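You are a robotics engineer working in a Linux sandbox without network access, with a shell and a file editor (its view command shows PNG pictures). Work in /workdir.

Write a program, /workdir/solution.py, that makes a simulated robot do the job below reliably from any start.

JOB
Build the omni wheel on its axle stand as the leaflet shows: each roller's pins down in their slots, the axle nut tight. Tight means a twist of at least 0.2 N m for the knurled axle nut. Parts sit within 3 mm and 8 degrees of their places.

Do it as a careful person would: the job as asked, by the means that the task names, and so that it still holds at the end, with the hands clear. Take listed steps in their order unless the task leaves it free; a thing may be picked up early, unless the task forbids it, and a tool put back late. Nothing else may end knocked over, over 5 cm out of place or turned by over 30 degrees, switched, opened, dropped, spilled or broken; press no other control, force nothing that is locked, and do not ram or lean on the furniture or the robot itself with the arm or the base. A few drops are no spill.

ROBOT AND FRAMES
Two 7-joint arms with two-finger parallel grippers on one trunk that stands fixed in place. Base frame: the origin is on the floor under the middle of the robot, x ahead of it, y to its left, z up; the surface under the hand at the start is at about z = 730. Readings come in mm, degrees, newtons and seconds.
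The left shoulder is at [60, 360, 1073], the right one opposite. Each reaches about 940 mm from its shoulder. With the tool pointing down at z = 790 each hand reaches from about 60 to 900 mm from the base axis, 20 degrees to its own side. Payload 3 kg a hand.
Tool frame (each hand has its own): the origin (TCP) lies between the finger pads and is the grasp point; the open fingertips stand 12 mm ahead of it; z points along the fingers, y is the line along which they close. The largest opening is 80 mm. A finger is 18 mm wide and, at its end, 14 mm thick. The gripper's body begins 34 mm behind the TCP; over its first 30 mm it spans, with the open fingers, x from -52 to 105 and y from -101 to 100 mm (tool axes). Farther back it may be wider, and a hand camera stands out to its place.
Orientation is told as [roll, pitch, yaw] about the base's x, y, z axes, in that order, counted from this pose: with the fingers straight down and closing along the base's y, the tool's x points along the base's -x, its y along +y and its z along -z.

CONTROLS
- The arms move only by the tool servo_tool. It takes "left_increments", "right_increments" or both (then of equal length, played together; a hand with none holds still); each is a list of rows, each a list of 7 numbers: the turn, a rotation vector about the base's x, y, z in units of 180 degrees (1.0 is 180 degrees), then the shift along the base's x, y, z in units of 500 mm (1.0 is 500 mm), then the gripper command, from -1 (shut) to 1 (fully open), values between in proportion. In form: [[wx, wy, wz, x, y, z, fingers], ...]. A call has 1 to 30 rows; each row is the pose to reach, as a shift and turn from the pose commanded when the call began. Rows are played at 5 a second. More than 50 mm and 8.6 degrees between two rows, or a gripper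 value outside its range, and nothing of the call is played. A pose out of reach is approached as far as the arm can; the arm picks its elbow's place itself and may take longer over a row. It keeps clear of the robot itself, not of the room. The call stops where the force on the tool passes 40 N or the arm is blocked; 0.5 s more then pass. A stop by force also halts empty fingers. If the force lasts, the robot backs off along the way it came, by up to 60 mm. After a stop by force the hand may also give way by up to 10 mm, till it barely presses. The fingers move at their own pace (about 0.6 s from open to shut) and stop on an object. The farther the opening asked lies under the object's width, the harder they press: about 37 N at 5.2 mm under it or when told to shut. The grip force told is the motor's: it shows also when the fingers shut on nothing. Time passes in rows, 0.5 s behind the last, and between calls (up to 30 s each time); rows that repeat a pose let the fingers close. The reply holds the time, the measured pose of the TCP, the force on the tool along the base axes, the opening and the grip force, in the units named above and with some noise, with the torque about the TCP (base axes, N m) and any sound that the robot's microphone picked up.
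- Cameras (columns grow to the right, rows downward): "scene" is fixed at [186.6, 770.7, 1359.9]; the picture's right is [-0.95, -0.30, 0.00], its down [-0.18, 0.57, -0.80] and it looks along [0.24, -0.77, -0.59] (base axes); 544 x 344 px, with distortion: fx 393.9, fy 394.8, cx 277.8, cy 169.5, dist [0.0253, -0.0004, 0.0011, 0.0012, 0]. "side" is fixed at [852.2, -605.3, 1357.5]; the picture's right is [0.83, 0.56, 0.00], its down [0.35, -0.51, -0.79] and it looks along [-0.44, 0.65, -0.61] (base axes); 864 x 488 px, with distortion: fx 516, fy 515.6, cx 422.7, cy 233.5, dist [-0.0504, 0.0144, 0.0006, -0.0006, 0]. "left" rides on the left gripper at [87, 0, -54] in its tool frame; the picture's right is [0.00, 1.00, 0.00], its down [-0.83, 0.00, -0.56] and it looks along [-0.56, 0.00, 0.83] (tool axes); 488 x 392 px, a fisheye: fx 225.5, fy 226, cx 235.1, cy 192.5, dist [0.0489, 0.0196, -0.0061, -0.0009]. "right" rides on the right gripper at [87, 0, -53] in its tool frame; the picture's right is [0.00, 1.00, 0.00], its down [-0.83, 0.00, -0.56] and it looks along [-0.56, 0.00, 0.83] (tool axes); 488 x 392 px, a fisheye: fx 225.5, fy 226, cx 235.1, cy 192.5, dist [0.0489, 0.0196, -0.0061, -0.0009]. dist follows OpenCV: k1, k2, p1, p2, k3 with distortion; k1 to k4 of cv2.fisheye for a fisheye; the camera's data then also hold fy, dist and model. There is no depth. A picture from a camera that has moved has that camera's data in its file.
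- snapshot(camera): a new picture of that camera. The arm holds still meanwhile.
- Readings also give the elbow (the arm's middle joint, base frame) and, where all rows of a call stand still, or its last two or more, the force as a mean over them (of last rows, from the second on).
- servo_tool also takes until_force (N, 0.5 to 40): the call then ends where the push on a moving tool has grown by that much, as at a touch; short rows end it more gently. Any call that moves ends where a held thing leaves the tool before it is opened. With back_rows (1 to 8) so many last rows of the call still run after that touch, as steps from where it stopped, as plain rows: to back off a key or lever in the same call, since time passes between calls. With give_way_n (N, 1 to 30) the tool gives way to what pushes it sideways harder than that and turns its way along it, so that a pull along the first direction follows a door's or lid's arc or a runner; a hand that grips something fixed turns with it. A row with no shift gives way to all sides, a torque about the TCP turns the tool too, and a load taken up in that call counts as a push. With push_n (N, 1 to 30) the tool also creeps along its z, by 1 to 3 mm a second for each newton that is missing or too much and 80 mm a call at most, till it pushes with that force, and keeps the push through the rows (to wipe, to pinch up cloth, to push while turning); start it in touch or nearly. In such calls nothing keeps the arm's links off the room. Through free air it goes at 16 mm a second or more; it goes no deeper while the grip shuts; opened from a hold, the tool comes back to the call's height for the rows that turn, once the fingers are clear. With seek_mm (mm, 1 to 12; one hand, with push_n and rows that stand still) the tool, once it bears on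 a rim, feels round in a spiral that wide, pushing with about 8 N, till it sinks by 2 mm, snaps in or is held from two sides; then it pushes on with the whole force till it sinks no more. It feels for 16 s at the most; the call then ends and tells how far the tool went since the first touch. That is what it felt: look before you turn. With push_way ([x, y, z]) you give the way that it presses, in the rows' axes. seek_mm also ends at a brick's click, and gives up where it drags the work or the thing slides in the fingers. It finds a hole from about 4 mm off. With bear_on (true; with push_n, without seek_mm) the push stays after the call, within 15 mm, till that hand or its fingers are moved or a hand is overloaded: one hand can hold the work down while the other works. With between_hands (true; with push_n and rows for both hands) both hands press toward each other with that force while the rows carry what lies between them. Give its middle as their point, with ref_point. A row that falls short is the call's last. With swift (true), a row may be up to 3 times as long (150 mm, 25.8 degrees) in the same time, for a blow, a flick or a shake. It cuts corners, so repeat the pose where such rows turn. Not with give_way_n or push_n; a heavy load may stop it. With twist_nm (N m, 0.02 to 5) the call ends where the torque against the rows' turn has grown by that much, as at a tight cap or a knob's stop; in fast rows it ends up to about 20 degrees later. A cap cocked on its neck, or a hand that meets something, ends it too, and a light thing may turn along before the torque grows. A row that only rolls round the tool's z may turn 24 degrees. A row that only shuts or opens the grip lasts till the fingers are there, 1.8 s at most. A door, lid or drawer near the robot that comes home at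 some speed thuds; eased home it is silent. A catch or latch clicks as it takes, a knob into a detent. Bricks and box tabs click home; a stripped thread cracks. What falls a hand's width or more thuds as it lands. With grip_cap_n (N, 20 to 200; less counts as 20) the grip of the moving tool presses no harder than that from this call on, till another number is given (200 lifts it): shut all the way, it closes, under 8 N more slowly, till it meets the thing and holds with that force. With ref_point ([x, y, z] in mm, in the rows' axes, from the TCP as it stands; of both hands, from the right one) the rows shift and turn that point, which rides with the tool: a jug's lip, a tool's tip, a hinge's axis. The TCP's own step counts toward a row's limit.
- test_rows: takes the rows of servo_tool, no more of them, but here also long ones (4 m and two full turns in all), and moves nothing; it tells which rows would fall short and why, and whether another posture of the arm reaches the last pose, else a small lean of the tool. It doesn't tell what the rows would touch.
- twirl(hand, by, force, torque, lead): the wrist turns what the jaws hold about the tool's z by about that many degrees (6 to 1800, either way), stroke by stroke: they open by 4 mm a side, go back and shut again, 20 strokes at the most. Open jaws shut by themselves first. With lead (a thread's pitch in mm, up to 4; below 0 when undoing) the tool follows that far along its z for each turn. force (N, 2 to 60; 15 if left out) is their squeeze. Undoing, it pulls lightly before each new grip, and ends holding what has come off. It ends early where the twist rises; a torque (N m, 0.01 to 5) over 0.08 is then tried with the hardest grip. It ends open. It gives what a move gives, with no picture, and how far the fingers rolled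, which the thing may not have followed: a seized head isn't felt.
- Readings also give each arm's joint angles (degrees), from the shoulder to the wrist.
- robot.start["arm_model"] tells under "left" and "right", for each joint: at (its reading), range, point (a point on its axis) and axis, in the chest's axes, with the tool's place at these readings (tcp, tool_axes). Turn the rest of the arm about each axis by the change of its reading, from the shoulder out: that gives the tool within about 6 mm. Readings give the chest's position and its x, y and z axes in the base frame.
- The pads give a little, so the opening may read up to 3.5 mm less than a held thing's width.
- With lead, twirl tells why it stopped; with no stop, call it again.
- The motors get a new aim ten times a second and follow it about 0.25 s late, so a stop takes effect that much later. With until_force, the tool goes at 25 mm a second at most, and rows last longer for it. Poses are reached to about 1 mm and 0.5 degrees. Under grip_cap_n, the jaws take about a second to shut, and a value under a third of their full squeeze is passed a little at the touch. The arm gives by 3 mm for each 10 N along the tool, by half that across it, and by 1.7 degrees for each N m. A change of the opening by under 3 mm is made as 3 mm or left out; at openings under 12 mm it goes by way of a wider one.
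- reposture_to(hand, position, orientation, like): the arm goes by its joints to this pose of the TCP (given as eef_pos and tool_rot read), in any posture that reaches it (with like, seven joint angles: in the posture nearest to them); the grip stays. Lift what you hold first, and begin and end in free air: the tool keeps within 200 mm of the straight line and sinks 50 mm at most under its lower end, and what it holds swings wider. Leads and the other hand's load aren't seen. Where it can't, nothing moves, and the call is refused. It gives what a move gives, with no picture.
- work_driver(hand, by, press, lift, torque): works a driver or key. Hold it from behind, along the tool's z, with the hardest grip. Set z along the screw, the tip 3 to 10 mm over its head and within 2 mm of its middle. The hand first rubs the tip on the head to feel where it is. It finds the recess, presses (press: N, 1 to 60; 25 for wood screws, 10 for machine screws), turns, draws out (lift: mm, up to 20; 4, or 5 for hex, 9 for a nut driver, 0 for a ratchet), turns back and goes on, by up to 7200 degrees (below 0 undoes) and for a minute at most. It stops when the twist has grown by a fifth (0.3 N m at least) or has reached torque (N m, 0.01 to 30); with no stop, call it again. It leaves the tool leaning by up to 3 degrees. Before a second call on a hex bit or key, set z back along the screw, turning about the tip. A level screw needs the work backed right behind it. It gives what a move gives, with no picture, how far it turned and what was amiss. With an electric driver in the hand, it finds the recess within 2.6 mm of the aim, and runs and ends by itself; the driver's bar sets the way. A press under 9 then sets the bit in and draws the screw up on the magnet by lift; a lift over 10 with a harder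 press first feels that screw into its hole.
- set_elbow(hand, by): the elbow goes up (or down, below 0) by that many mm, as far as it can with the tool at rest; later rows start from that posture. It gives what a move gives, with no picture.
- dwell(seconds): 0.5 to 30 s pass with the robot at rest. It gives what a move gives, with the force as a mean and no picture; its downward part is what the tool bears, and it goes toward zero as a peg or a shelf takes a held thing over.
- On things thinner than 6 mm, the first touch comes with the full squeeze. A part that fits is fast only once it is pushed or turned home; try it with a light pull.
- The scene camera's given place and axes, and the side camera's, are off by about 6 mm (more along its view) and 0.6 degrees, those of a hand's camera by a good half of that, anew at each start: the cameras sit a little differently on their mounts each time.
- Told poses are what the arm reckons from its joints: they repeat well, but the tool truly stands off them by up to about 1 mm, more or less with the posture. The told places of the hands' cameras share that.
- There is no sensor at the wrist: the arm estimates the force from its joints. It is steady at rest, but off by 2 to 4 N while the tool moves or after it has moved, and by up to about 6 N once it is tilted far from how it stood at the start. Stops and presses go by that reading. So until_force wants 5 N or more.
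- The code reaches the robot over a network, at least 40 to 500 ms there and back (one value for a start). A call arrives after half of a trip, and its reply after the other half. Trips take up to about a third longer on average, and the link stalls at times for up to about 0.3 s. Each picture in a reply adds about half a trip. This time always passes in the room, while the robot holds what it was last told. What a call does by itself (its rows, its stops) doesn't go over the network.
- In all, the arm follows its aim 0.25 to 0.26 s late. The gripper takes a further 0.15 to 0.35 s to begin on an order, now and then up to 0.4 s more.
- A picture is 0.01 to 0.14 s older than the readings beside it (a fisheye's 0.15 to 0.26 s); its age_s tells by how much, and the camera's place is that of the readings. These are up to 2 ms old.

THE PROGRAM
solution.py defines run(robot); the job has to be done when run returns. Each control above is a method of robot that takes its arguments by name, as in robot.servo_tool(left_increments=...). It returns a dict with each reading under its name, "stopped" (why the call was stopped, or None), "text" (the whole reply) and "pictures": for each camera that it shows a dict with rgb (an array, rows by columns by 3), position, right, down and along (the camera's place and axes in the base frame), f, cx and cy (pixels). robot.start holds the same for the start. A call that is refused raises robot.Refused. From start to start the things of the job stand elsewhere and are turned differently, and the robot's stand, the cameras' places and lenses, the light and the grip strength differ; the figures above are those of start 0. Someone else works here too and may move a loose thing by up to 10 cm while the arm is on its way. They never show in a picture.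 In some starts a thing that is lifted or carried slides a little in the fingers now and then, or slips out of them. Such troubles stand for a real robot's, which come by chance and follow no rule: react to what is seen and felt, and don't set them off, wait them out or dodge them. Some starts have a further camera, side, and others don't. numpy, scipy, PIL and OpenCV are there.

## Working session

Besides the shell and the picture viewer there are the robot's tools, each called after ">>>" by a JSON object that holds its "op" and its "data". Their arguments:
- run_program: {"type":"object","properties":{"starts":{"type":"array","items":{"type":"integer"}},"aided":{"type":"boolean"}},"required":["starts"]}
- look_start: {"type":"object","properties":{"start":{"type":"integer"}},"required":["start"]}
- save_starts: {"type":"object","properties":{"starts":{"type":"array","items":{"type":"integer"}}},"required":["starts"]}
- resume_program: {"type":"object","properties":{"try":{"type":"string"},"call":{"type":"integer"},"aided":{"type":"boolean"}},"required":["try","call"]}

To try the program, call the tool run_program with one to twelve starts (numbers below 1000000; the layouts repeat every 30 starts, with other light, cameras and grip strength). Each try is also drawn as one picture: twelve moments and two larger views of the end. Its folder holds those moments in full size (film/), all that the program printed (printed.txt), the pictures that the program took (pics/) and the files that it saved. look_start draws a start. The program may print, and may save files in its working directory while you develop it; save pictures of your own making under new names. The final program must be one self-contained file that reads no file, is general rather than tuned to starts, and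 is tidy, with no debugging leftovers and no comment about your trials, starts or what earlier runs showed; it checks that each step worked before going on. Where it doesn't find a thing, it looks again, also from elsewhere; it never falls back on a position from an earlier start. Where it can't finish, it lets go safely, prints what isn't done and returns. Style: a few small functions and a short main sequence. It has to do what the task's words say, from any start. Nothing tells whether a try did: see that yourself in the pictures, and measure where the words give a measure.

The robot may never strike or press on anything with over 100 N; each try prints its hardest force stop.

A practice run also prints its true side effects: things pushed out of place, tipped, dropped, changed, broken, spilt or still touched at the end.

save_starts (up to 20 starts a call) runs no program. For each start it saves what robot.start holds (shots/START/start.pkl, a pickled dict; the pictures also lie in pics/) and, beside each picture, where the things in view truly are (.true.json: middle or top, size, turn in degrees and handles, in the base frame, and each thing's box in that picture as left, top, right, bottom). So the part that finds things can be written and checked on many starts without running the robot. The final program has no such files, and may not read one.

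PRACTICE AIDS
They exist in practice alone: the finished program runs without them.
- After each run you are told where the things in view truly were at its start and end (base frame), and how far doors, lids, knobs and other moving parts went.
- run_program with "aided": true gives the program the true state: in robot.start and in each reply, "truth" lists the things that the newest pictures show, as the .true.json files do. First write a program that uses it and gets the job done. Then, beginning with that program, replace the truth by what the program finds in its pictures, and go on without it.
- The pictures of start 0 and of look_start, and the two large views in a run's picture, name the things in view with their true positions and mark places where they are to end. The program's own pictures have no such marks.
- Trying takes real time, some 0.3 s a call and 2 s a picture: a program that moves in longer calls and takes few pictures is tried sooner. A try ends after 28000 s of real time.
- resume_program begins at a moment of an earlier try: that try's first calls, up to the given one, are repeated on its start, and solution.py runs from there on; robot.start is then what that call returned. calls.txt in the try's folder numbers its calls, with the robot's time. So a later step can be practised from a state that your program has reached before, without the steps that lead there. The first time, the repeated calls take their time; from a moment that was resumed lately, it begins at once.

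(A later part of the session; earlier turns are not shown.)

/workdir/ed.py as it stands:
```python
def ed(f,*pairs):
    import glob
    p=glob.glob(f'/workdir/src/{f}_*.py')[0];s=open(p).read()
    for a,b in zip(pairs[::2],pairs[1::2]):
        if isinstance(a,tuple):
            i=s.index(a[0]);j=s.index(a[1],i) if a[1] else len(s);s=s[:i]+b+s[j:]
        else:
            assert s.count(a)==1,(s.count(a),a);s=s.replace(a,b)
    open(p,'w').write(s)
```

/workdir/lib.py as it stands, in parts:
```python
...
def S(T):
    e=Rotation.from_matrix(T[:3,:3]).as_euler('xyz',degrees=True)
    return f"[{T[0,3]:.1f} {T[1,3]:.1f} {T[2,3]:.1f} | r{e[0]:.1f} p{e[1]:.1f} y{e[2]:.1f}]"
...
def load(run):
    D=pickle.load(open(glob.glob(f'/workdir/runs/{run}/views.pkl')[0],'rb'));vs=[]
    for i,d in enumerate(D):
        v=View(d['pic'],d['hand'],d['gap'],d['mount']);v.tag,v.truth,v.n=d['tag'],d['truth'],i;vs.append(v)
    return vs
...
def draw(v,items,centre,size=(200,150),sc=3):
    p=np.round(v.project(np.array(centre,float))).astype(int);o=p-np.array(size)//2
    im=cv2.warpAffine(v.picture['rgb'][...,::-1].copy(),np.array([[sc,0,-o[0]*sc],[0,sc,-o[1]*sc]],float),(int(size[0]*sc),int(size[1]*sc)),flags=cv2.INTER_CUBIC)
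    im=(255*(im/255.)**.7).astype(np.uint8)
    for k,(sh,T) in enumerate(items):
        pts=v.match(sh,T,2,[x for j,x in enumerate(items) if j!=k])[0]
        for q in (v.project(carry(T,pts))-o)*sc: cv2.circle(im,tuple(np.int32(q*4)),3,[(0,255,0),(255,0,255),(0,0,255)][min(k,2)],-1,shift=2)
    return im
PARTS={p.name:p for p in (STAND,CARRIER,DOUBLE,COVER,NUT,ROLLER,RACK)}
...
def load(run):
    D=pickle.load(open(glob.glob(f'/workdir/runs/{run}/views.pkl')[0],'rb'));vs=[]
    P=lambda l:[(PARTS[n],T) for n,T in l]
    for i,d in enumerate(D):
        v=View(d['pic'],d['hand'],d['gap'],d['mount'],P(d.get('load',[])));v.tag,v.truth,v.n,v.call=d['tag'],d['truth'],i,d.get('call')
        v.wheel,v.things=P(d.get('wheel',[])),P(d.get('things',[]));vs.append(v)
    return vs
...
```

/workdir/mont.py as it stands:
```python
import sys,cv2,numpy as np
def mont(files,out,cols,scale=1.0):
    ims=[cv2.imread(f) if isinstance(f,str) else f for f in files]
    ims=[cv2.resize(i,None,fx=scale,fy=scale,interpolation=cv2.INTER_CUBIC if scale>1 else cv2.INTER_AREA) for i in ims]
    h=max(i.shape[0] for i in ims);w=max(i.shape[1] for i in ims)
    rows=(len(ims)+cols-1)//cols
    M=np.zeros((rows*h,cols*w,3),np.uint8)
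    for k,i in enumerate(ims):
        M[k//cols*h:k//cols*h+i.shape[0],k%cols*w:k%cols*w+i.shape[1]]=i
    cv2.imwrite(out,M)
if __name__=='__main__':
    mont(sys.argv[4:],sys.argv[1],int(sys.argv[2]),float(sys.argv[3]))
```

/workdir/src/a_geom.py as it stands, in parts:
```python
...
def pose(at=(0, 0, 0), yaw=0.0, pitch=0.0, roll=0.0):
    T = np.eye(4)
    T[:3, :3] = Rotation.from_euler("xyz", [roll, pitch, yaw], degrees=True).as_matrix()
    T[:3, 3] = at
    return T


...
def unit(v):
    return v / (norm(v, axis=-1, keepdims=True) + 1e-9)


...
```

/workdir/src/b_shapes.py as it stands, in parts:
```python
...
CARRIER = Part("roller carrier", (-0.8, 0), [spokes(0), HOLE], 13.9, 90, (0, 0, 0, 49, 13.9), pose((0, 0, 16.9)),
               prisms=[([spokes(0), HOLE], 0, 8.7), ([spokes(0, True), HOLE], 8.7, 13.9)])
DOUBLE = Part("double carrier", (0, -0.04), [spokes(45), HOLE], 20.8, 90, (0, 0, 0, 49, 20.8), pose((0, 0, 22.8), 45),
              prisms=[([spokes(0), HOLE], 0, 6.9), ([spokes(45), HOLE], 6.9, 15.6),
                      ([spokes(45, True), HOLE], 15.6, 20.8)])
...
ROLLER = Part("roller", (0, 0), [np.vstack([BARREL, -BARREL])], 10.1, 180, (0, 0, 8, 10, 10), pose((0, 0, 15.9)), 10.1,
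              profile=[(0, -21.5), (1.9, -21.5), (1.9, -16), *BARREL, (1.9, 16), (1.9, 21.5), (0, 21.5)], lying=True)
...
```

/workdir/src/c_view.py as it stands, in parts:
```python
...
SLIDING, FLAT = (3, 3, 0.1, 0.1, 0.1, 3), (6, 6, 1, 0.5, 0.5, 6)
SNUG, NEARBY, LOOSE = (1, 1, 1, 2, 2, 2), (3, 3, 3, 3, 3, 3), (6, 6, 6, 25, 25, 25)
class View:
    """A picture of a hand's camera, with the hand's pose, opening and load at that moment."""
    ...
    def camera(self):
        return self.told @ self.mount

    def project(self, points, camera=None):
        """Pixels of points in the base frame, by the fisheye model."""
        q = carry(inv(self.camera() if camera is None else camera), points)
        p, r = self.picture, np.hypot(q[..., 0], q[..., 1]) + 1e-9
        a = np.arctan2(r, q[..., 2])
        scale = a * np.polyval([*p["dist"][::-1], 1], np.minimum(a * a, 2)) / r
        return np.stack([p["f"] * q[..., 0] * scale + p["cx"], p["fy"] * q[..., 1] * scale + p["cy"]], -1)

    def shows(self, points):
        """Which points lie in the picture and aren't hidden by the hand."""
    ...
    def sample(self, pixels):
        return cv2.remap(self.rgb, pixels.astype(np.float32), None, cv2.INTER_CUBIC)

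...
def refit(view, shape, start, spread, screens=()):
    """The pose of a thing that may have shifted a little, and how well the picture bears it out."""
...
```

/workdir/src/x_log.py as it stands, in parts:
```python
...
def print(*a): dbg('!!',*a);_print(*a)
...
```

```bash
cd /workdir; nproc; cat > t14.py <<'E'
from lib import *
import sys,re
from multiprocessing import Pool
def job(run):
    vs=load(run);out=[]
    log=[l.split() for l in open(f'runs/{run}/log.txt')]
    for v in vs:
        if v.tag!='check_load' or v.load[0][0] is not ROLLER or v.hand[2,3]>860: continue
        T,sc=refit(v,ROLLER,v.load[0][1],NEARBY,v.wheel)
        top,P=[(p,T_) for p,T_ in v.wheel if not p.rolls][-1]
        v.load=[(ROLLER,T)]
        W,s2=refit(v,top,P,FLAT,[x for x in v.wheel if x[0] is not top])
        tr=[np.array(t['centre']) for t in v.truth if t['name']=='rubber roller'];ts=[np.array(t['centre']) for t in v.truth if t['name'] in('axle stand','roller carrier','double carrier') and norm(np.array(t['centre'][:2])-W[:2,3])<10]
        if not tr or not ts: continue
        r=min(tr,key=lambda c:norm(c-T[:3,3]));s=np.mean(ts,0);s[2]=764 if top is CARRIER else 777.9
        e=((T[:3,3]-W[:3,3])-(r-s))@v.hand[:3,:3]
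        L=[w[2] for w in log if len(w)>2 and w[1]=='lower' and int(w[0])>v.call][:1]
        out.append((run,v.n,(inv(v.hand)@T)[:3,3].round(1),e.round(1),round(sc,2),L,top is DOUBLE))
    return out
if __name__=='__main__':
    runs=[d.split('/')[1] for d in sorted(glob.glob('runs/02[57]_*'))]
    R=Pool(4).map(job,runs);pickle.dump(R,open('v/t14.pkl','wb'))
    for o in R:
        if o: E=np.array([x[3] for x in o]);print(o[0][0],len(o),'mean',E.mean(0).round(1),'sd',E.std(0).round(1))
    for o in R:
        if o and o[0][0] in('027_start13','027_start3','025_start15'):
            for x in o: print(*x)
E
python3 t14.py
```

```text
2
025_start0 9 mean [ 0.7 -0.  -0.8] sd [0.4 0.5 0.3]
025_start11 8 mean [ 0.3  0.1 -0.4] sd [0.6 0.2 0.4]
025_start15 25 mean [ 1.9  0.4 -1.5] sd [0.8 0.4 0.7]
025_start18 16 mean [ 1.5  0.4 -1.6] sd [0.8 0.5 0.7]
025_start6 8 mean [ 0.4  0.3 -0.6] sd [0.5 0.4 0.4]
025_start7 4 mean [ 0.8  0.2 -0.9] sd [0.6 0.3 0.6]
027_start1 9 mean [ 0.3 -0.  -0.1] sd [0.4 0.3 0.4]
027_start12 10 mean [ 1.1  0.4 -1. ] sd [0.5 0.5 0.4]
027_start13 19 mean [ 1.  -0.2 -1.1] sd [0.9 0.4 0.9]
027_start14 15 mean [ 1.1  0.2 -1.2] sd [0.4 0.5 0.6]
027_start16 12 mean [-1.9  0.7  0.9] sd [3.7 0.9 2. ]
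027_start18 14 mean [ 1.7  0.1 -1.9] sd [0.6 0.6 0.4]
027_start2 7 mean [ 1.  -0.  -0.8] sd [0.6 0.5 0.6]
027_start3 15 mean [ 1.1  0.4 -1.2] sd [0.5 0.5 0.7]
027_start4 9 mean [ 1.  0. -1.] sd [0.3 0.3 0.4]
027_start7 10 mean [ 1.1  0.2 -1. ] sd [0.5 0.5 0.5]
027_start8 10 mean [ 0.4 -0.  -0.3] sd [0.7 0.3 0.5]
027_start9 9 mean [ 0.7  0.  -0.7] sd [0.5 0.3 0.3]
025_start15 28 [  0.7  -0.8 -16.2] [ 0.2 -0.6 -0.9] 0.68 ['0.2'] False
025_start15 32 [  2.5  -0.5 -16.5] [ 0.9  0.9 -1.3] 0.4 ['0.0'] False
025_start15 36 [  1.2  -0.6 -16.9] [ 1.5  0.3 -1.3] 0.67 ['1.6'] False
025_start15 40 [ -0.3   0.2 -16.5] [-0.5  0.2  0.4] 0.72 ['-0.1'] False
025_start15 51 [  4.6  -0.1 -20. ] [ 2.2  0.1 -2.3] 0.78 ['2.8'] True
025_start15 52 [  4.4   0.1 -20.1] [ 2.1  0.6 -2.3] 0.87 ['3.0'] True
025_start15 53 [  4.3  -0.1 -19.8] [ 1.7  0.4 -1.8] 0.78 ['2.7'] True
025_start15 54 [  4.2   0.4 -19.5] [ 2.5  0.9 -1.6] 0.79 ['2.9'] True
025_start15 55 [  4.4   0.1 -19.6] [ 3.1  0.5 -2.2] 0.85 ['3.0'] True
025_start15 71 [  3.6  -0.2 -17.4] [ 2.4  0.2 -2.1] 0.85 ['3.0'] True
025_start15 72 [  3.9  -0.2 -17.4] [ 2.8  0.9 -2. ] 0.75 ['3.2'] True
025_start15 73 [  3.8  -0.  -17.9] [ 3.2  0.4 -2. ] 0.79 ['8.1'] True
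025_start15 74 [  4.   -0.2 -18.1] [ 3.   0.5 -2.7] 0.85 ['-0.3'] True
025_start15 78 [  2.6  -1.1 -16.6] [ 2.1  0.6 -1.3] 0.9 ['1.8'] True
025_start15 82 [  2.1  -0.4 -17.4] [ 1.8  0.2 -1.5] 0.97 ['3.7'] True
025_start15 83 [  1.6  -0.3 -17.5] [ 2.3  0.7 -1.5] 0.82 ['3.0'] True
025_start15 84 [  1.6  -0.3 -17.6] [ 2.   0.8 -2.1] 0.94 ['3.0'] True
025_start15 85 [  1.9  -0.4 -17.5] [ 1.6  0.8 -1.5] 0.96 ['0.1'] True
025_start15 103 [ -0.5  -0.4 -15.7] [ 2.1  0.4 -1. ] 0.56 ['15.7'] True
025_start15 104 [ -0.6  -0.1 -15.3] [ 2.   0.5 -0.4] 0.57 ['15.7'] True
025_start15 105 [ -0.1  -0.2 -15.2] [ 2.3  0.4 -1.3] 0.55 ['3.3'] True
025_start15 114 [  2.3  -1.1 -17.4] [ 1.1 -0.4 -1.1] 0.77 ['3.3'] True
025_start15 115 [  2.1  -1.2 -17.5] [ 2.   0.1 -1.2] 0.85 ['3.2'] True
025_start15 116 [  2.2  -1.  -17.5] [ 1.5  0.4 -1.8] 0.75 ['3.2'] True
025_start15 117 [  2.7  -1.2 -17.5] [ 1.1 -0.3 -1.1] 0.81 ['-0.1'] True
027_start13 31 [ -0.9   0.7 -15.7] [ 1.  -0.4 -1.2] 0.77 ['0.4'] False
027_start13 35 [ -2.2   0.2 -13.6] [-2.2 -0.6  1.4] 0.58 ['5.5'] False
027_start13 36 [ -0.2   0.8 -14.9] [-0.2  0.1 -0.1] 0.63 ['4.0'] False
027_start13 37 [  0.3   0.8 -15.2] [ 0.9 -0.7 -0.8] 0.68 ['0.7'] False
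027_start13 41 [ -0.3   0.6 -15.9] [ 1.5 -0.1 -1.4] 0.73 ['2.7'] False
027_start13 42 [ -0.1   0.7 -16.4] [ 1.3  0.1 -1.3] 0.79 ['2.0'] False
027_start13 46 [ -1.5  -1.1 -16.3] [0.1 0.4 0. ] 0.77 ['0.1'] False
027_start13 57 [ -0.    1.2 -15.3] [ 1.3 -0.3 -0.6] 0.77 ['0.7'] True
027_start13 61 [ -0.2  -0.1 -15.1] [-0.1 -0.1 -0. ] 0.9 ['1.4'] True
027_start13 65 [  2.    1.3 -16.8] [ 1.1  0.  -1.9] 0.75 ['3.5'] True
027_start13 66 [  2.2   1.  -16.8] [ 2.  -0.2 -2.1] 0.83 ['3.6'] True
027_start13 67 [  2.6   0.9 -16.9] [ 1.2 -0.4 -1.7] 0.87 ['9.1'] True
027_start13 68 [  2.2   1.2 -17. ] [ 1.3 -0.1 -2.1] 0.7 ['9.1'] True
027_start13 69 [  2.4   1.3 -16.7] [ 1.7 -0.3 -1.9] 0.83 ['3.1'] True
027_start13 70 [  2.5   1.1 -17. ] [ 1.9 -1.  -1.8] 0.66 ['3.1'] True
027_start13 71 [  2.6   1.3 -17.2] [ 1.3 -0.3 -1.6] 0.83 ['8.9'] True
027_start13 80 [  0.2   1.  -16.2] [ 1.3  0.4 -1.3] 0.89 ['9.5'] True
027_start13 81 [ -0.    0.9 -19.2] [ 1.1  0.3 -1.1] 0.78 ['0.3'] True
027_start13 85 [  0.2   0.7 -16.2] [ 1.6 -0.1 -1.7] 0.92 ['0.2'] True
027_start3 31 [  1.8   0.3 -16.7] [ 0.9  1.1 -1.3] 0.8 ['0.0'] False
027_start3 35 [  0.5   0.2 -15.5] [ 1.1  0.2 -0.2] 0.72 ['0.4'] False
027_start3 39 [  1.4  -1.  -15.6] [ 0.7  0.4 -1.3] 0.77 ['0.0'] False
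027_start3 43 [ -0.4   0.  -15.9] [-0.   0.7  0.4] 0.8 ['-0.2'] False
027_start3 54 [ -0.9   0.7 -16. ] [ 0.9 -0.1 -0.6] 0.81 ['0.4'] True
027_start3 58 [  1.3  -0.  -16.6] [ 1.3 -0.6 -1.3] 0.85 ['0.9'] True
027_start3 62 [  0.6   0.8 -16.3] [ 1.4  0.1 -1.9] 0.95 ['2.3'] True
027_start3 63 [  1.    0.9 -16.5] [ 1.8  1.  -2. ] 0.92 ['2.6'] True
027_start3 64 [  0.8   0.9 -16.5] [ 1.4  0.7 -1.4] 0.89 ['3.0'] True
027_start3 65 [  0.9   1.3 -16.4] [ 1.7  0.8 -2.3] 0.8 ['3.4'] True
027_start3 66 [  0.9   1.3 -16.3] [ 1.4  0.7 -1.8] 0.83 ['7.7'] True
027_start3 67 [  0.8   0.9 -16. ] [ 1.6  0.8 -1.4] 0.83 ['2.3'] True
027_start3 68 [  0.6   1.  -16.2] [ 1.3  0.6 -1.4] 0.85 ['4.1'] True
027_start3 77 [ -0.2   0.9 -16.3] [ 0.5  0.  -0.8] 0.84 ['-0.0'] True
027_start3 81 [ -1.2   0.1 -15.2] [ 0.9 -0.3 -1.3] 0.96 ['0.8'] True
```

```bash
cd /workdir; cat gam.py | head -30; cat > t15.py <<'E'
from lib import *
ims=[]
for run,n in [('025_start15',72),('027_start18',None),('027_start8',None),('027_start16',None)]:
    vs=load(run)
    c=[v for v in vs if v.tag=='check_load' and v.load[0][0] is ROLLER and v.hand[2,3]<860]
    v=vs[n] if n else c[3] if '16' in run else c[-1]
    T,sc=refit(v,ROLLER,v.load[0][1],NEARBY,v.wheel);print(run,v.n,S(inv(v.hand)@T),sc)
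    ims.append(draw(v,[(ROLLER,T)],T[:3,3],(120,90),8))
mont(ims,'v/a.jpg',2)
E
python3 t15.py
```

```text
from lib import *
import lib,inspect,textwrap
src=open('src/c_view.py').read()
src=src.replace("""        mean = (left + middle + right) / 3
""","""        light = (np.maximum([left, middle, right], 1) ** GAM).mean(0)
        mean = light / (GAM * ((light ** (1 / GAM)).mean(1, keepdims=True)+4) ** (GAM - 1))
""").replace("cv2.GaussianBlur(picture[\"rgb\"].astype(np.float32), (0, 0), 0.6)","cv2.GaussianBlur(picture[\"rgb\"].astype(np.float32)**GAM, (0, 0), 0.6)**(1/GAM)")
exec(src,lib.__dict__)
np.set_printoptions(precision=2,suppress=True,linewidth=150)
025_start15 72 [3.9 -0.2 -17.4 | r2.4 p0.1 y-178.8] 0.751507043838501
027_start18 69 [2.7 -0.8 -16.6 | r0.3 p0.0 y179.8] 0.970588207244873
027_start8 65 [0.3 0.6 -16.3 | r-0.9 p-0.1 y179.8] 0.9265618920326233
027_start16 43 [-6.1 1.6 -11.7 | r-0.9 p0.4 y1.1] 0.5495884418487549
```

View /workdir/v/a.jpg

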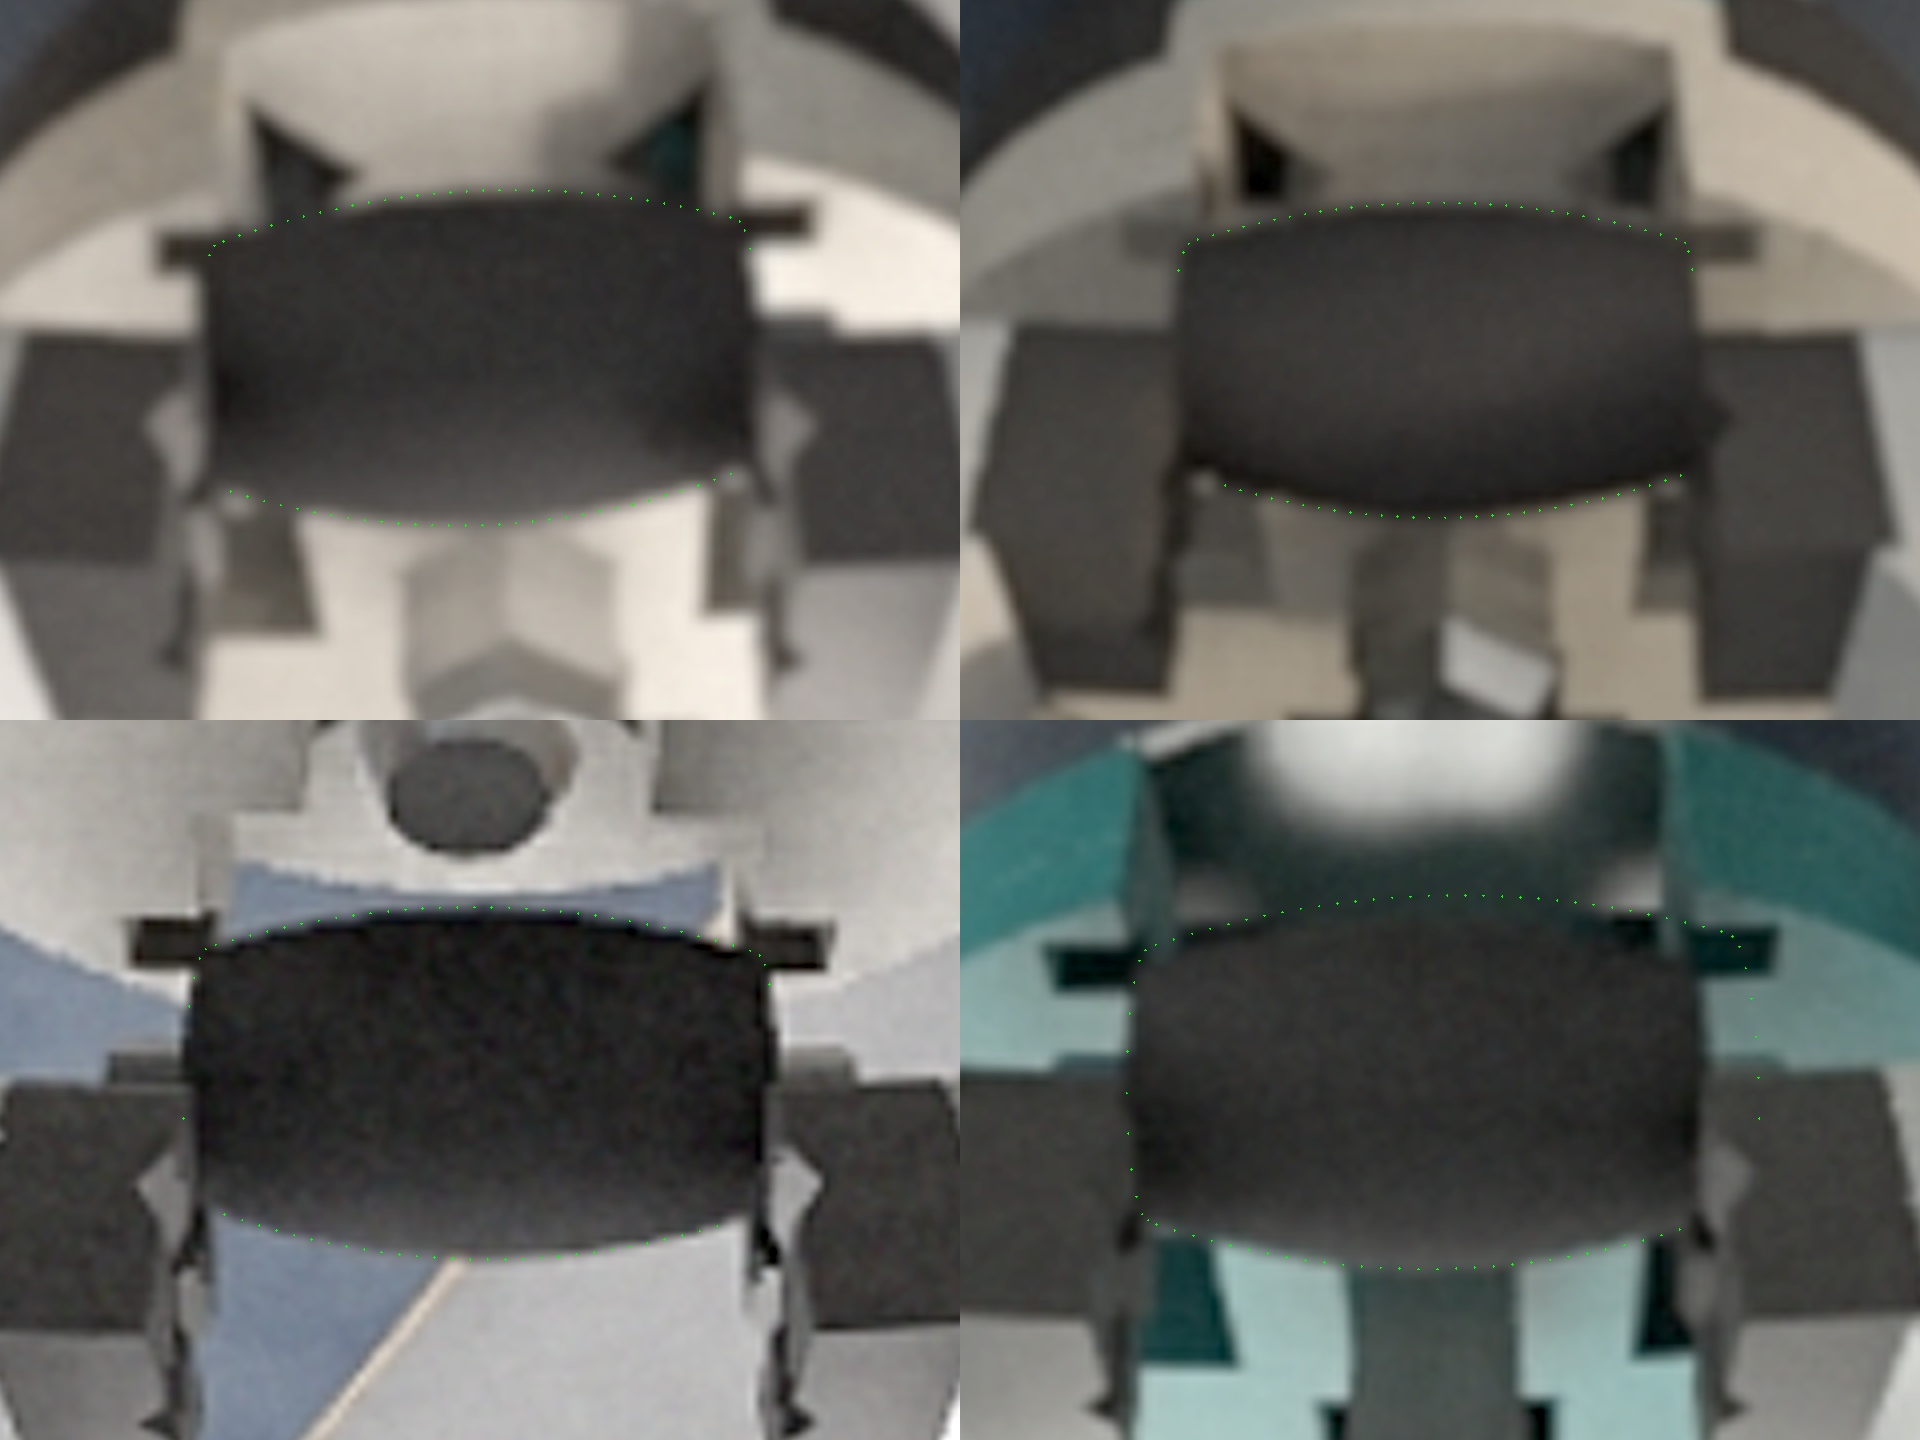

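```bash
cd /workdir; cat > mkheld.py <<'E'
from lib import *
import sys
out=[]
for d in sorted(sum((glob.glob(f'runs/{r}_*') for r in sys.argv[1:]),[])):
    run=d.split('/')[1];D=pickle.load(open(d+'/views.pkl','rb'))
    for i,x in enumerate(D):
        if x['tag']=='pick' and i+2<len(D) and D[i+1]['tag']==D[i+2]['tag']=='check_load' and x['truth']:
            out.append((run,i,D[i:i+3]))
pickle.dump(out,open('v/held.pkl','wb'));print(len(out))
E
python3 mkheld.py 025 027
cat > t16.py <<'E'
import sys
from gam import *
from multiprocessing import Pool
H=[h for h in pickle.load(open('v/held.pkl','rb')) if h[2][1]['load'][0][0]=='roller' and h[0]!='027_start1']
P=lambda l:[(PARTS[n],T) for n,T in l]
def job(a):
    g,(run,i,ds)=a;lib.GAM=g;o=[]
    for d in ds[1:]:
        v=lib.View(d['pic'],d['hand'],d['gap'],d['mount'],P(d['load']));wheel=P(d['wheel'])
        T0=v.hand@inv(ds[1]['hand'])@ds[1]['load'][0][1]
        T,sc=lib.refit(v,ROLLER,T0,NEARBY,wheel);v.load=[(ROLLER,T)]
        top,W=[(p,T_) for p,T_ in wheel if not p.rolls][-1]
        W,s2=lib.refit(v,top,W,FLAT,[x for x in wheel if x[0] is not top])
        r=min([np.array(t['centre']) for t in d['truth'] if t['name']=='rubber roller'],key=lambda c:norm(c-T[:3,3]))
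        s=np.mean([np.array(t['centre']) for t in d['truth'] if t['name'] in('axle stand','roller carrier','double carrier') and norm(np.array(t['centre'][:2])-W[:2,3])<10],0);s[2]=764 if top is CARRIER else 777.9
        R=v.hand[:3,:3];o.append(np.r_[(T[:3,3]-r)@R,(W[:3,3]-s)@R,(r-v.hand[:3,3])@R,sc,s2,top is DOUBLE])
    return o
if __name__=='__main__':
  for g in (1,1.6,2.2):
    E=np.array(Pool(2).map(job,[(g,h) for h in H]))
    for k in (0,1):
      for up in (0,1):
        e=E[E[:,k,-1]==up,k];rel=e[:,:3]-e[:,3:6]
        print(g,'view',k,'upper',up,len(e),'roller',np.median(e[:,:3],0),e[:,:3].std(0),'wheel',np.median(e[:,3:6],0),e[:,3:6].std(0),'rel',np.median(rel,0),rel.std(0),e[:,9:11].mean(0))
  t=E[:,1,6:9];print('true in hand',np.median(t,0),t.std(0));print(t[norm(t-np.median(t,0),axis=1)>1.8])
E
time python3 t16.py
```

```text
198
1 view 0 upper 0 69 roller [ 0.43 -0.17 -0.65] [0.92 0.84 0.66] wheel [-0.37 -0.36 -0.02] [0.76 0.89 0.31] rel [ 0.96  0.24 -0.76] [0.52 0.46 0.6 ] [0.94 0.68]
1 view 0 upper 1 65 roller [ 0.78  0.2  -0.63] [1.04 0.91 0.82] wheel [-0.5  -0.15  0.49] [0.91 0.92 0.3 ] rel [ 1.03  0.14 -1.08] [0.88 0.59 0.91] [0.91 0.77]
1 view 1 upper 0 69 roller [ 0.07 -0.12 -0.43] [1.12 0.82 0.84] wheel [-0.41 -0.26  0.09] [0.75 0.83 0.38] rel [ 0.58  0.15 -0.51] [1.09 0.54 0.72] [0.72 0.75]
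1 view 1 upper 1 65 roller [ 0.72  0.25 -0.67] [0.89 0.82 0.57] wheel [-0.38 -0.13  0.47] [0.91 0.87 0.31] rel [ 0.99  0.09 -1.07] [0.68 0.48 0.53] [0.87 0.79]
1.6 view 0 upper 0 69 roller [-0.17 -0.19 -0.16] [0.86 0.83 0.58] wheel [-0.25 -0.41 -0.13] [0.77 0.9  0.32] rel [ 0.21  0.24 -0.05] [0.48 0.47 0.51] [0.93 0.68]
1.6 view 0 upper 1 65 roller [ 0.1   0.17 -0.16] [0.98 0.91 0.74] wheel [-0.17 -0.16  0.16] [0.87 0.93 0.31] rel [ 0.25  0.13 -0.37] [0.78 0.61 0.83] [0.89 0.77]
1.6 view 1 upper 0 69 roller [-0.27 -0.16 -0.13] [1.09 0.79 0.78] wheel [-0.41 -0.23  0.11] [0.75 0.84 0.39] rel [ 0.35  0.08 -0.23] [1.06 0.56 0.65] [0.69 0.75]
1.6 view 1 upper 1 65 roller [ 0.04  0.24 -0.21] [0.82 0.83 0.49] wheel [-0.26 -0.16  0.31] [0.89 0.87 0.33] rel [ 0.24  0.1  -0.41] [0.57 0.48 0.44] [0.85 0.79]
2.2 view 0 upper 0 69 roller [-0.67 -0.19  0.18] [0.85 0.82 0.55] wheel [-0.17 -0.43 -0.23] [0.77 0.91 0.35] rel [-0.37  0.23  0.42] [0.51 0.48 0.5 ] [0.92 0.67]
2.2 view 0 upper 1 65 roller [-0.43  0.15  0.16] [0.95 0.9  0.68] wheel [-0.02 -0.13 -0.11] [0.87 0.93 0.35] rel [-0.34  0.15  0.23] [0.76 0.61 0.79] [0.88 0.76]
2.2 view 1 upper 0 69 roller [-0.4  -0.17  0.08] [1.17 0.78 0.81] wheel [-0.31 -0.25  0.1 ] [0.76 0.84 0.4 ] rel [ 0.15  0.13 -0.02] [1.14 0.59 0.67] [0.66 0.73]
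2.2 view 1 upper 1 65 roller [-0.5   0.22  0.22] [0.84 0.82 0.46] wheel [-0.16 -0.18  0.18] [0.89 0.87 0.35] rel [-0.44  0.05  0.07] [0.63 0.53 0.42] [0.82 0.79]
true in hand [ -0.06  -0.05 -15.6 ] [0.89 0.45 0.76]
[[ -0.55   0.12 -18.3 ]
 [ -1.6    0.09 -16.8 ]
 [  2.2    1.07 -15.1 ]
 [  0.9   -1.46 -16.2 ]
 [  0.61   0.72 -18.31]
 [  1.66   1.15 -15.72]
 [  3.01  -0.68 -16.3 ]
 [  1.06   1.44 -16.7 ]
 [  0.23  -0.36 -17.4 ]
 [  1.14   0.12 -18.1 ]
 [  1.07  -0.5  -17.29]
 [  1.7    0.74 -15.29]
 [ -2.05  -0.08 -15.39]
 [ -0.58  -0.26 -19.  ]
 [ -1.85  -0.26 -15.5 ]
 [ -1.85   0.65 -15.79]
 [ -1.84  -0.22 -14.71]
 [ -2.15   0.18 -15.3 ]]
real	1m43.182s
user	3m19.364s
sys	0m1.197s
```

```bash
cd /workdir; python3 - <<'E'
from ed import ed
ed('c','''cv2.GaussianBlur(picture["rgb"].astype(np.float32), (0, 0), 0.6)''','''cv2.GaussianBlur(picture["rgb"].astype(np.float32) ** 2, (0, 0), 0.6) ** 0.5''',
'''        mean = (left + middle + right) / 3
        slope = norm(mean[:, 2:] - mean[:, :-2], axis=2)
''','''        light = (left ** 2 + middle ** 2 + right ** 2) / 3      # a blurred edge lies where the light is halfway
        slope = norm((light[:, 2:] - light[:, :-2]) / (2 * middle.mean(1, keepdims=True) + 8), axis=2)
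''')
ed('b','10.15 - 2.65','10.18 - 2.65')
E
cat > t17.py <<'E'
from lib import *
ims=[]
for run,ns,c,yaw in [('027_start9',(94,95,96),(470,-82,753),66),('027_start2',(73,74,75),(407,-54,752),23)]:
    vs=load(run)
    for n in ns: ims.append(draw(vs[n],[(ROLLER,pose(c,yaw))],c,(160,120),4))
mont(ims,'v/a.jpg',3)
E
python3 t17.py
```

```text
(no output)
```

View /workdir/v/a.jpg

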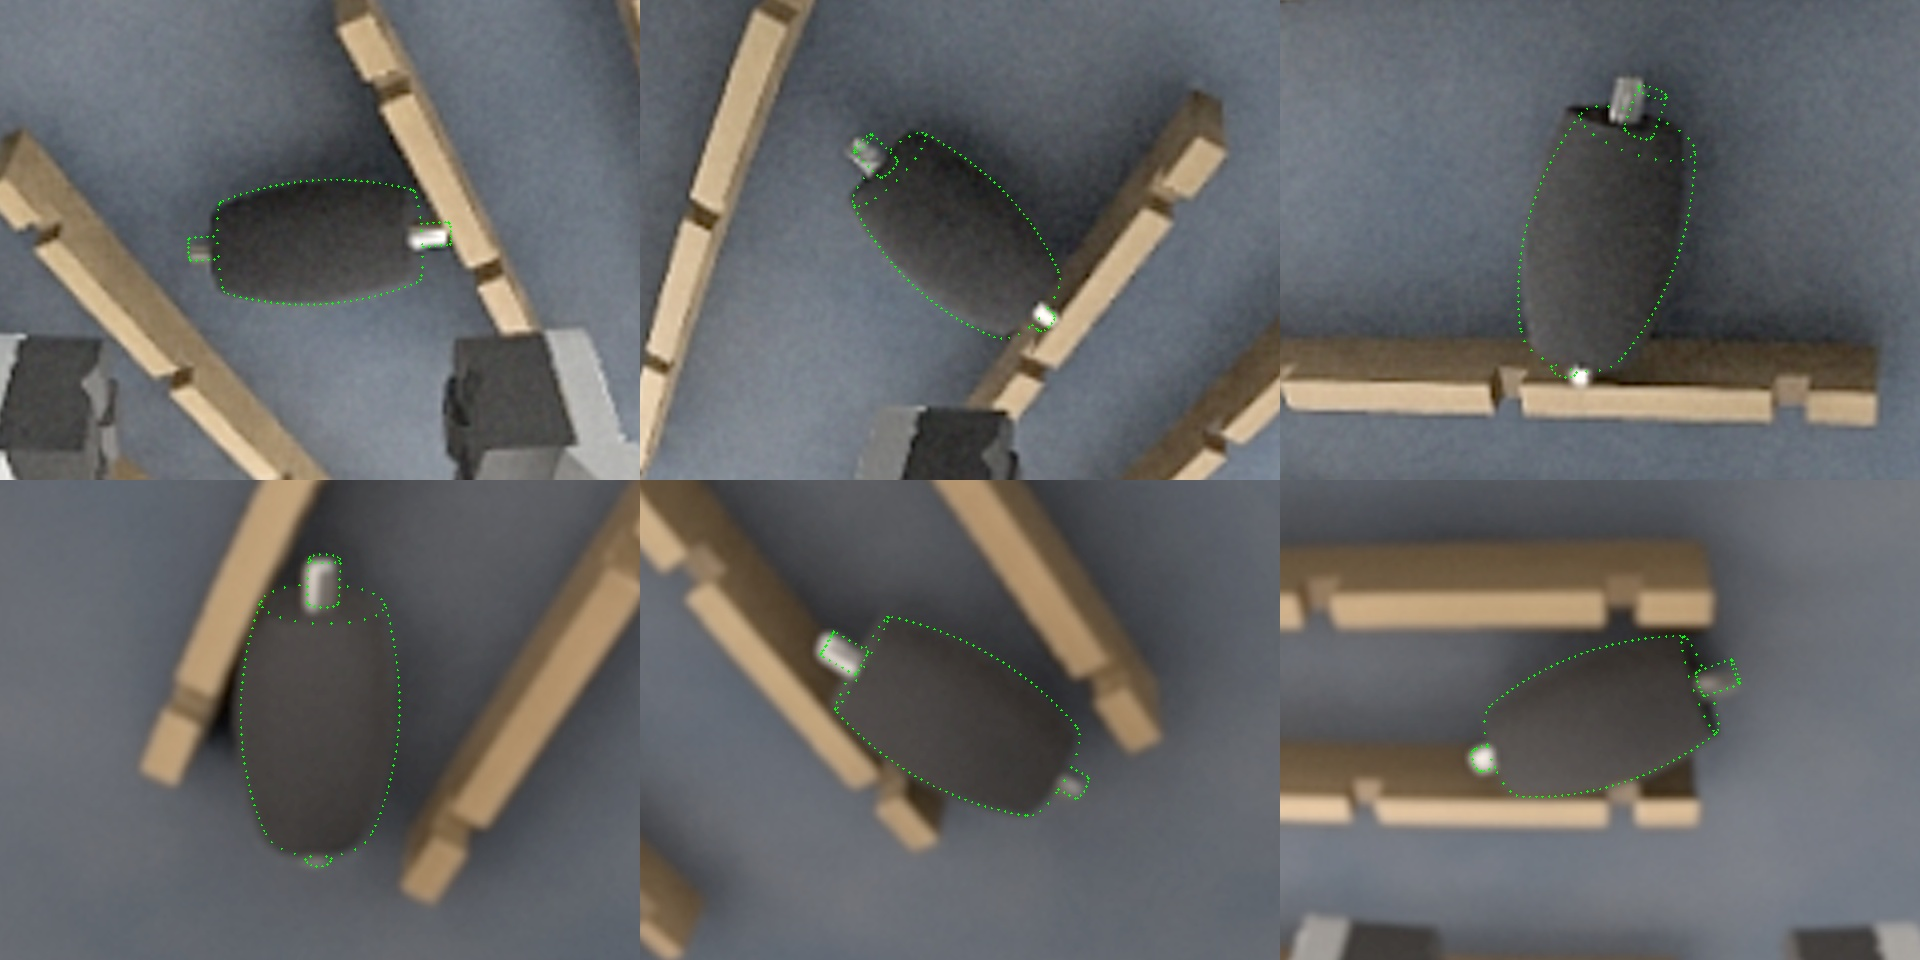

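```bash
cd /workdir; cat > mksets.py <<'E'
from lib import *
import sys
cal=[];loc=[];sw=[]
for d in sorted(glob.glob('runs/0[2-9][0-9]_*')):
    run=d.split('/')[1]
    if not os.path.exists(d+'/log.txt'): continue
    D=pickle.load(open(d+'/views.pkl','rb'))
    if not D or 'things' not in D[0]: continue
    byc={x['call']:i for i,x in enumerate(D)}
    for l in open(d+'/log.txt'):
        w=l.split()
        if len(w)>3 and w[1] in('calibrate','locate') and int(w[0]) in byc:
            i=byc[int(w[0])];name=' '.join(x for x in l.split('[')[0].split()[2+(w[1]=='calibrate'):] if not x.isdigit())
            (cal if w[1]=='calibrate' else loc).append((run,i-2,name,D[i-2:i+1],l.strip()))
    i=0
    while i<len(D)-3:
        if all(x['tag']=='sweep' for x in D[i:i+4]): sw.append((run,i,D[i:i+4]));i+=4
        else: i+=1
for n,x in (('cal',cal),('loc',loc),('sw',sw)): pickle.dump(x,open(f'v/{n}.pkl','wb'));print(n,len(x))
import collections;print(collections.Counter(x[2] for x in loc))
E
python3 mksets.py
cat > t18.py <<'E'
from lib import *
np.set_printoptions(precision=2,suppress=True,linewidth=170)
loc=pickle.load(open('v/loc.pkl','rb'));sw=pickle.load(open('v/sw.pkl','rb'))
for nm,sets in (('loc',[x[3] for x in loc if x[2] in('roller','roller rack')]),('sw',[x[2] for x in sw])):
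  o=[]
  for ds in sets:
    for d in ds:
        v=View(d['pic'],d['hand'],d['gap'],d['mount'])
        for t in d['truth'] or []:
            if t['name']=='rubber roller' and t['centre'][2]<760:
                p=np.array(t['centre'],float)[None,None]
                if not v.shows(p).all() or unit(v.camera()[:3,3]-p)[0,0,2]<.6: continue
                c=np.log(v.sample(v.project(p))[0,0]+8);L=np.log(v.rgb[...,1]+8)
                o.append([c[0]-c[1],c[2]-c[1],c[1],c[1]-np.median(L),c[1]-L.mean(),np.median(L)])
  print(nm,len(o));print(np.percentile(o,[1,5,25,50,75,95,99],axis=0).T)
E
python3 t18.py
```

```text
cal 75
loc 457
sw 73
Counter({'roller': 133, 'axle nut': 71, 'roller carrier': 66, 'roller rack': 62, 'double carrier': 49, 'cover': 45, 'axle stand': 31})
loc 1967
[[-0.18 -0.15 -0.05  0.02  0.07  0.15  0.17]
 [-0.15 -0.13 -0.07 -0.01  0.04  0.1   0.12]
 [ 3.32  3.49  3.78  3.96  4.11  4.32  4.4 ]
 [-1.29 -1.12 -0.78 -0.59 -0.48 -0.37 -0.29]
 [-1.18 -0.99 -0.71 -0.52 -0.41 -0.29 -0.21]
 [ 4.13  4.29  4.47  4.58  4.7   4.86  4.95]]
sw 1377
[[-0.1  -0.07  0.    0.03  0.06  0.18  0.24]
 [-0.17 -0.13 -0.06 -0.03  0.02  0.07  0.09]
 [ 3.06  3.46  3.73  3.92  4.11  4.39  4.5 ]
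 [-1.67 -1.18 -0.95 -0.81 -0.67 -0.52 -0.45]
 [-1.49 -1.05 -0.83 -0.7  -0.57 -0.41 -0.29]
 [ 4.36  4.46  4.59  4.75  4.88  4.99  5.05]]
```

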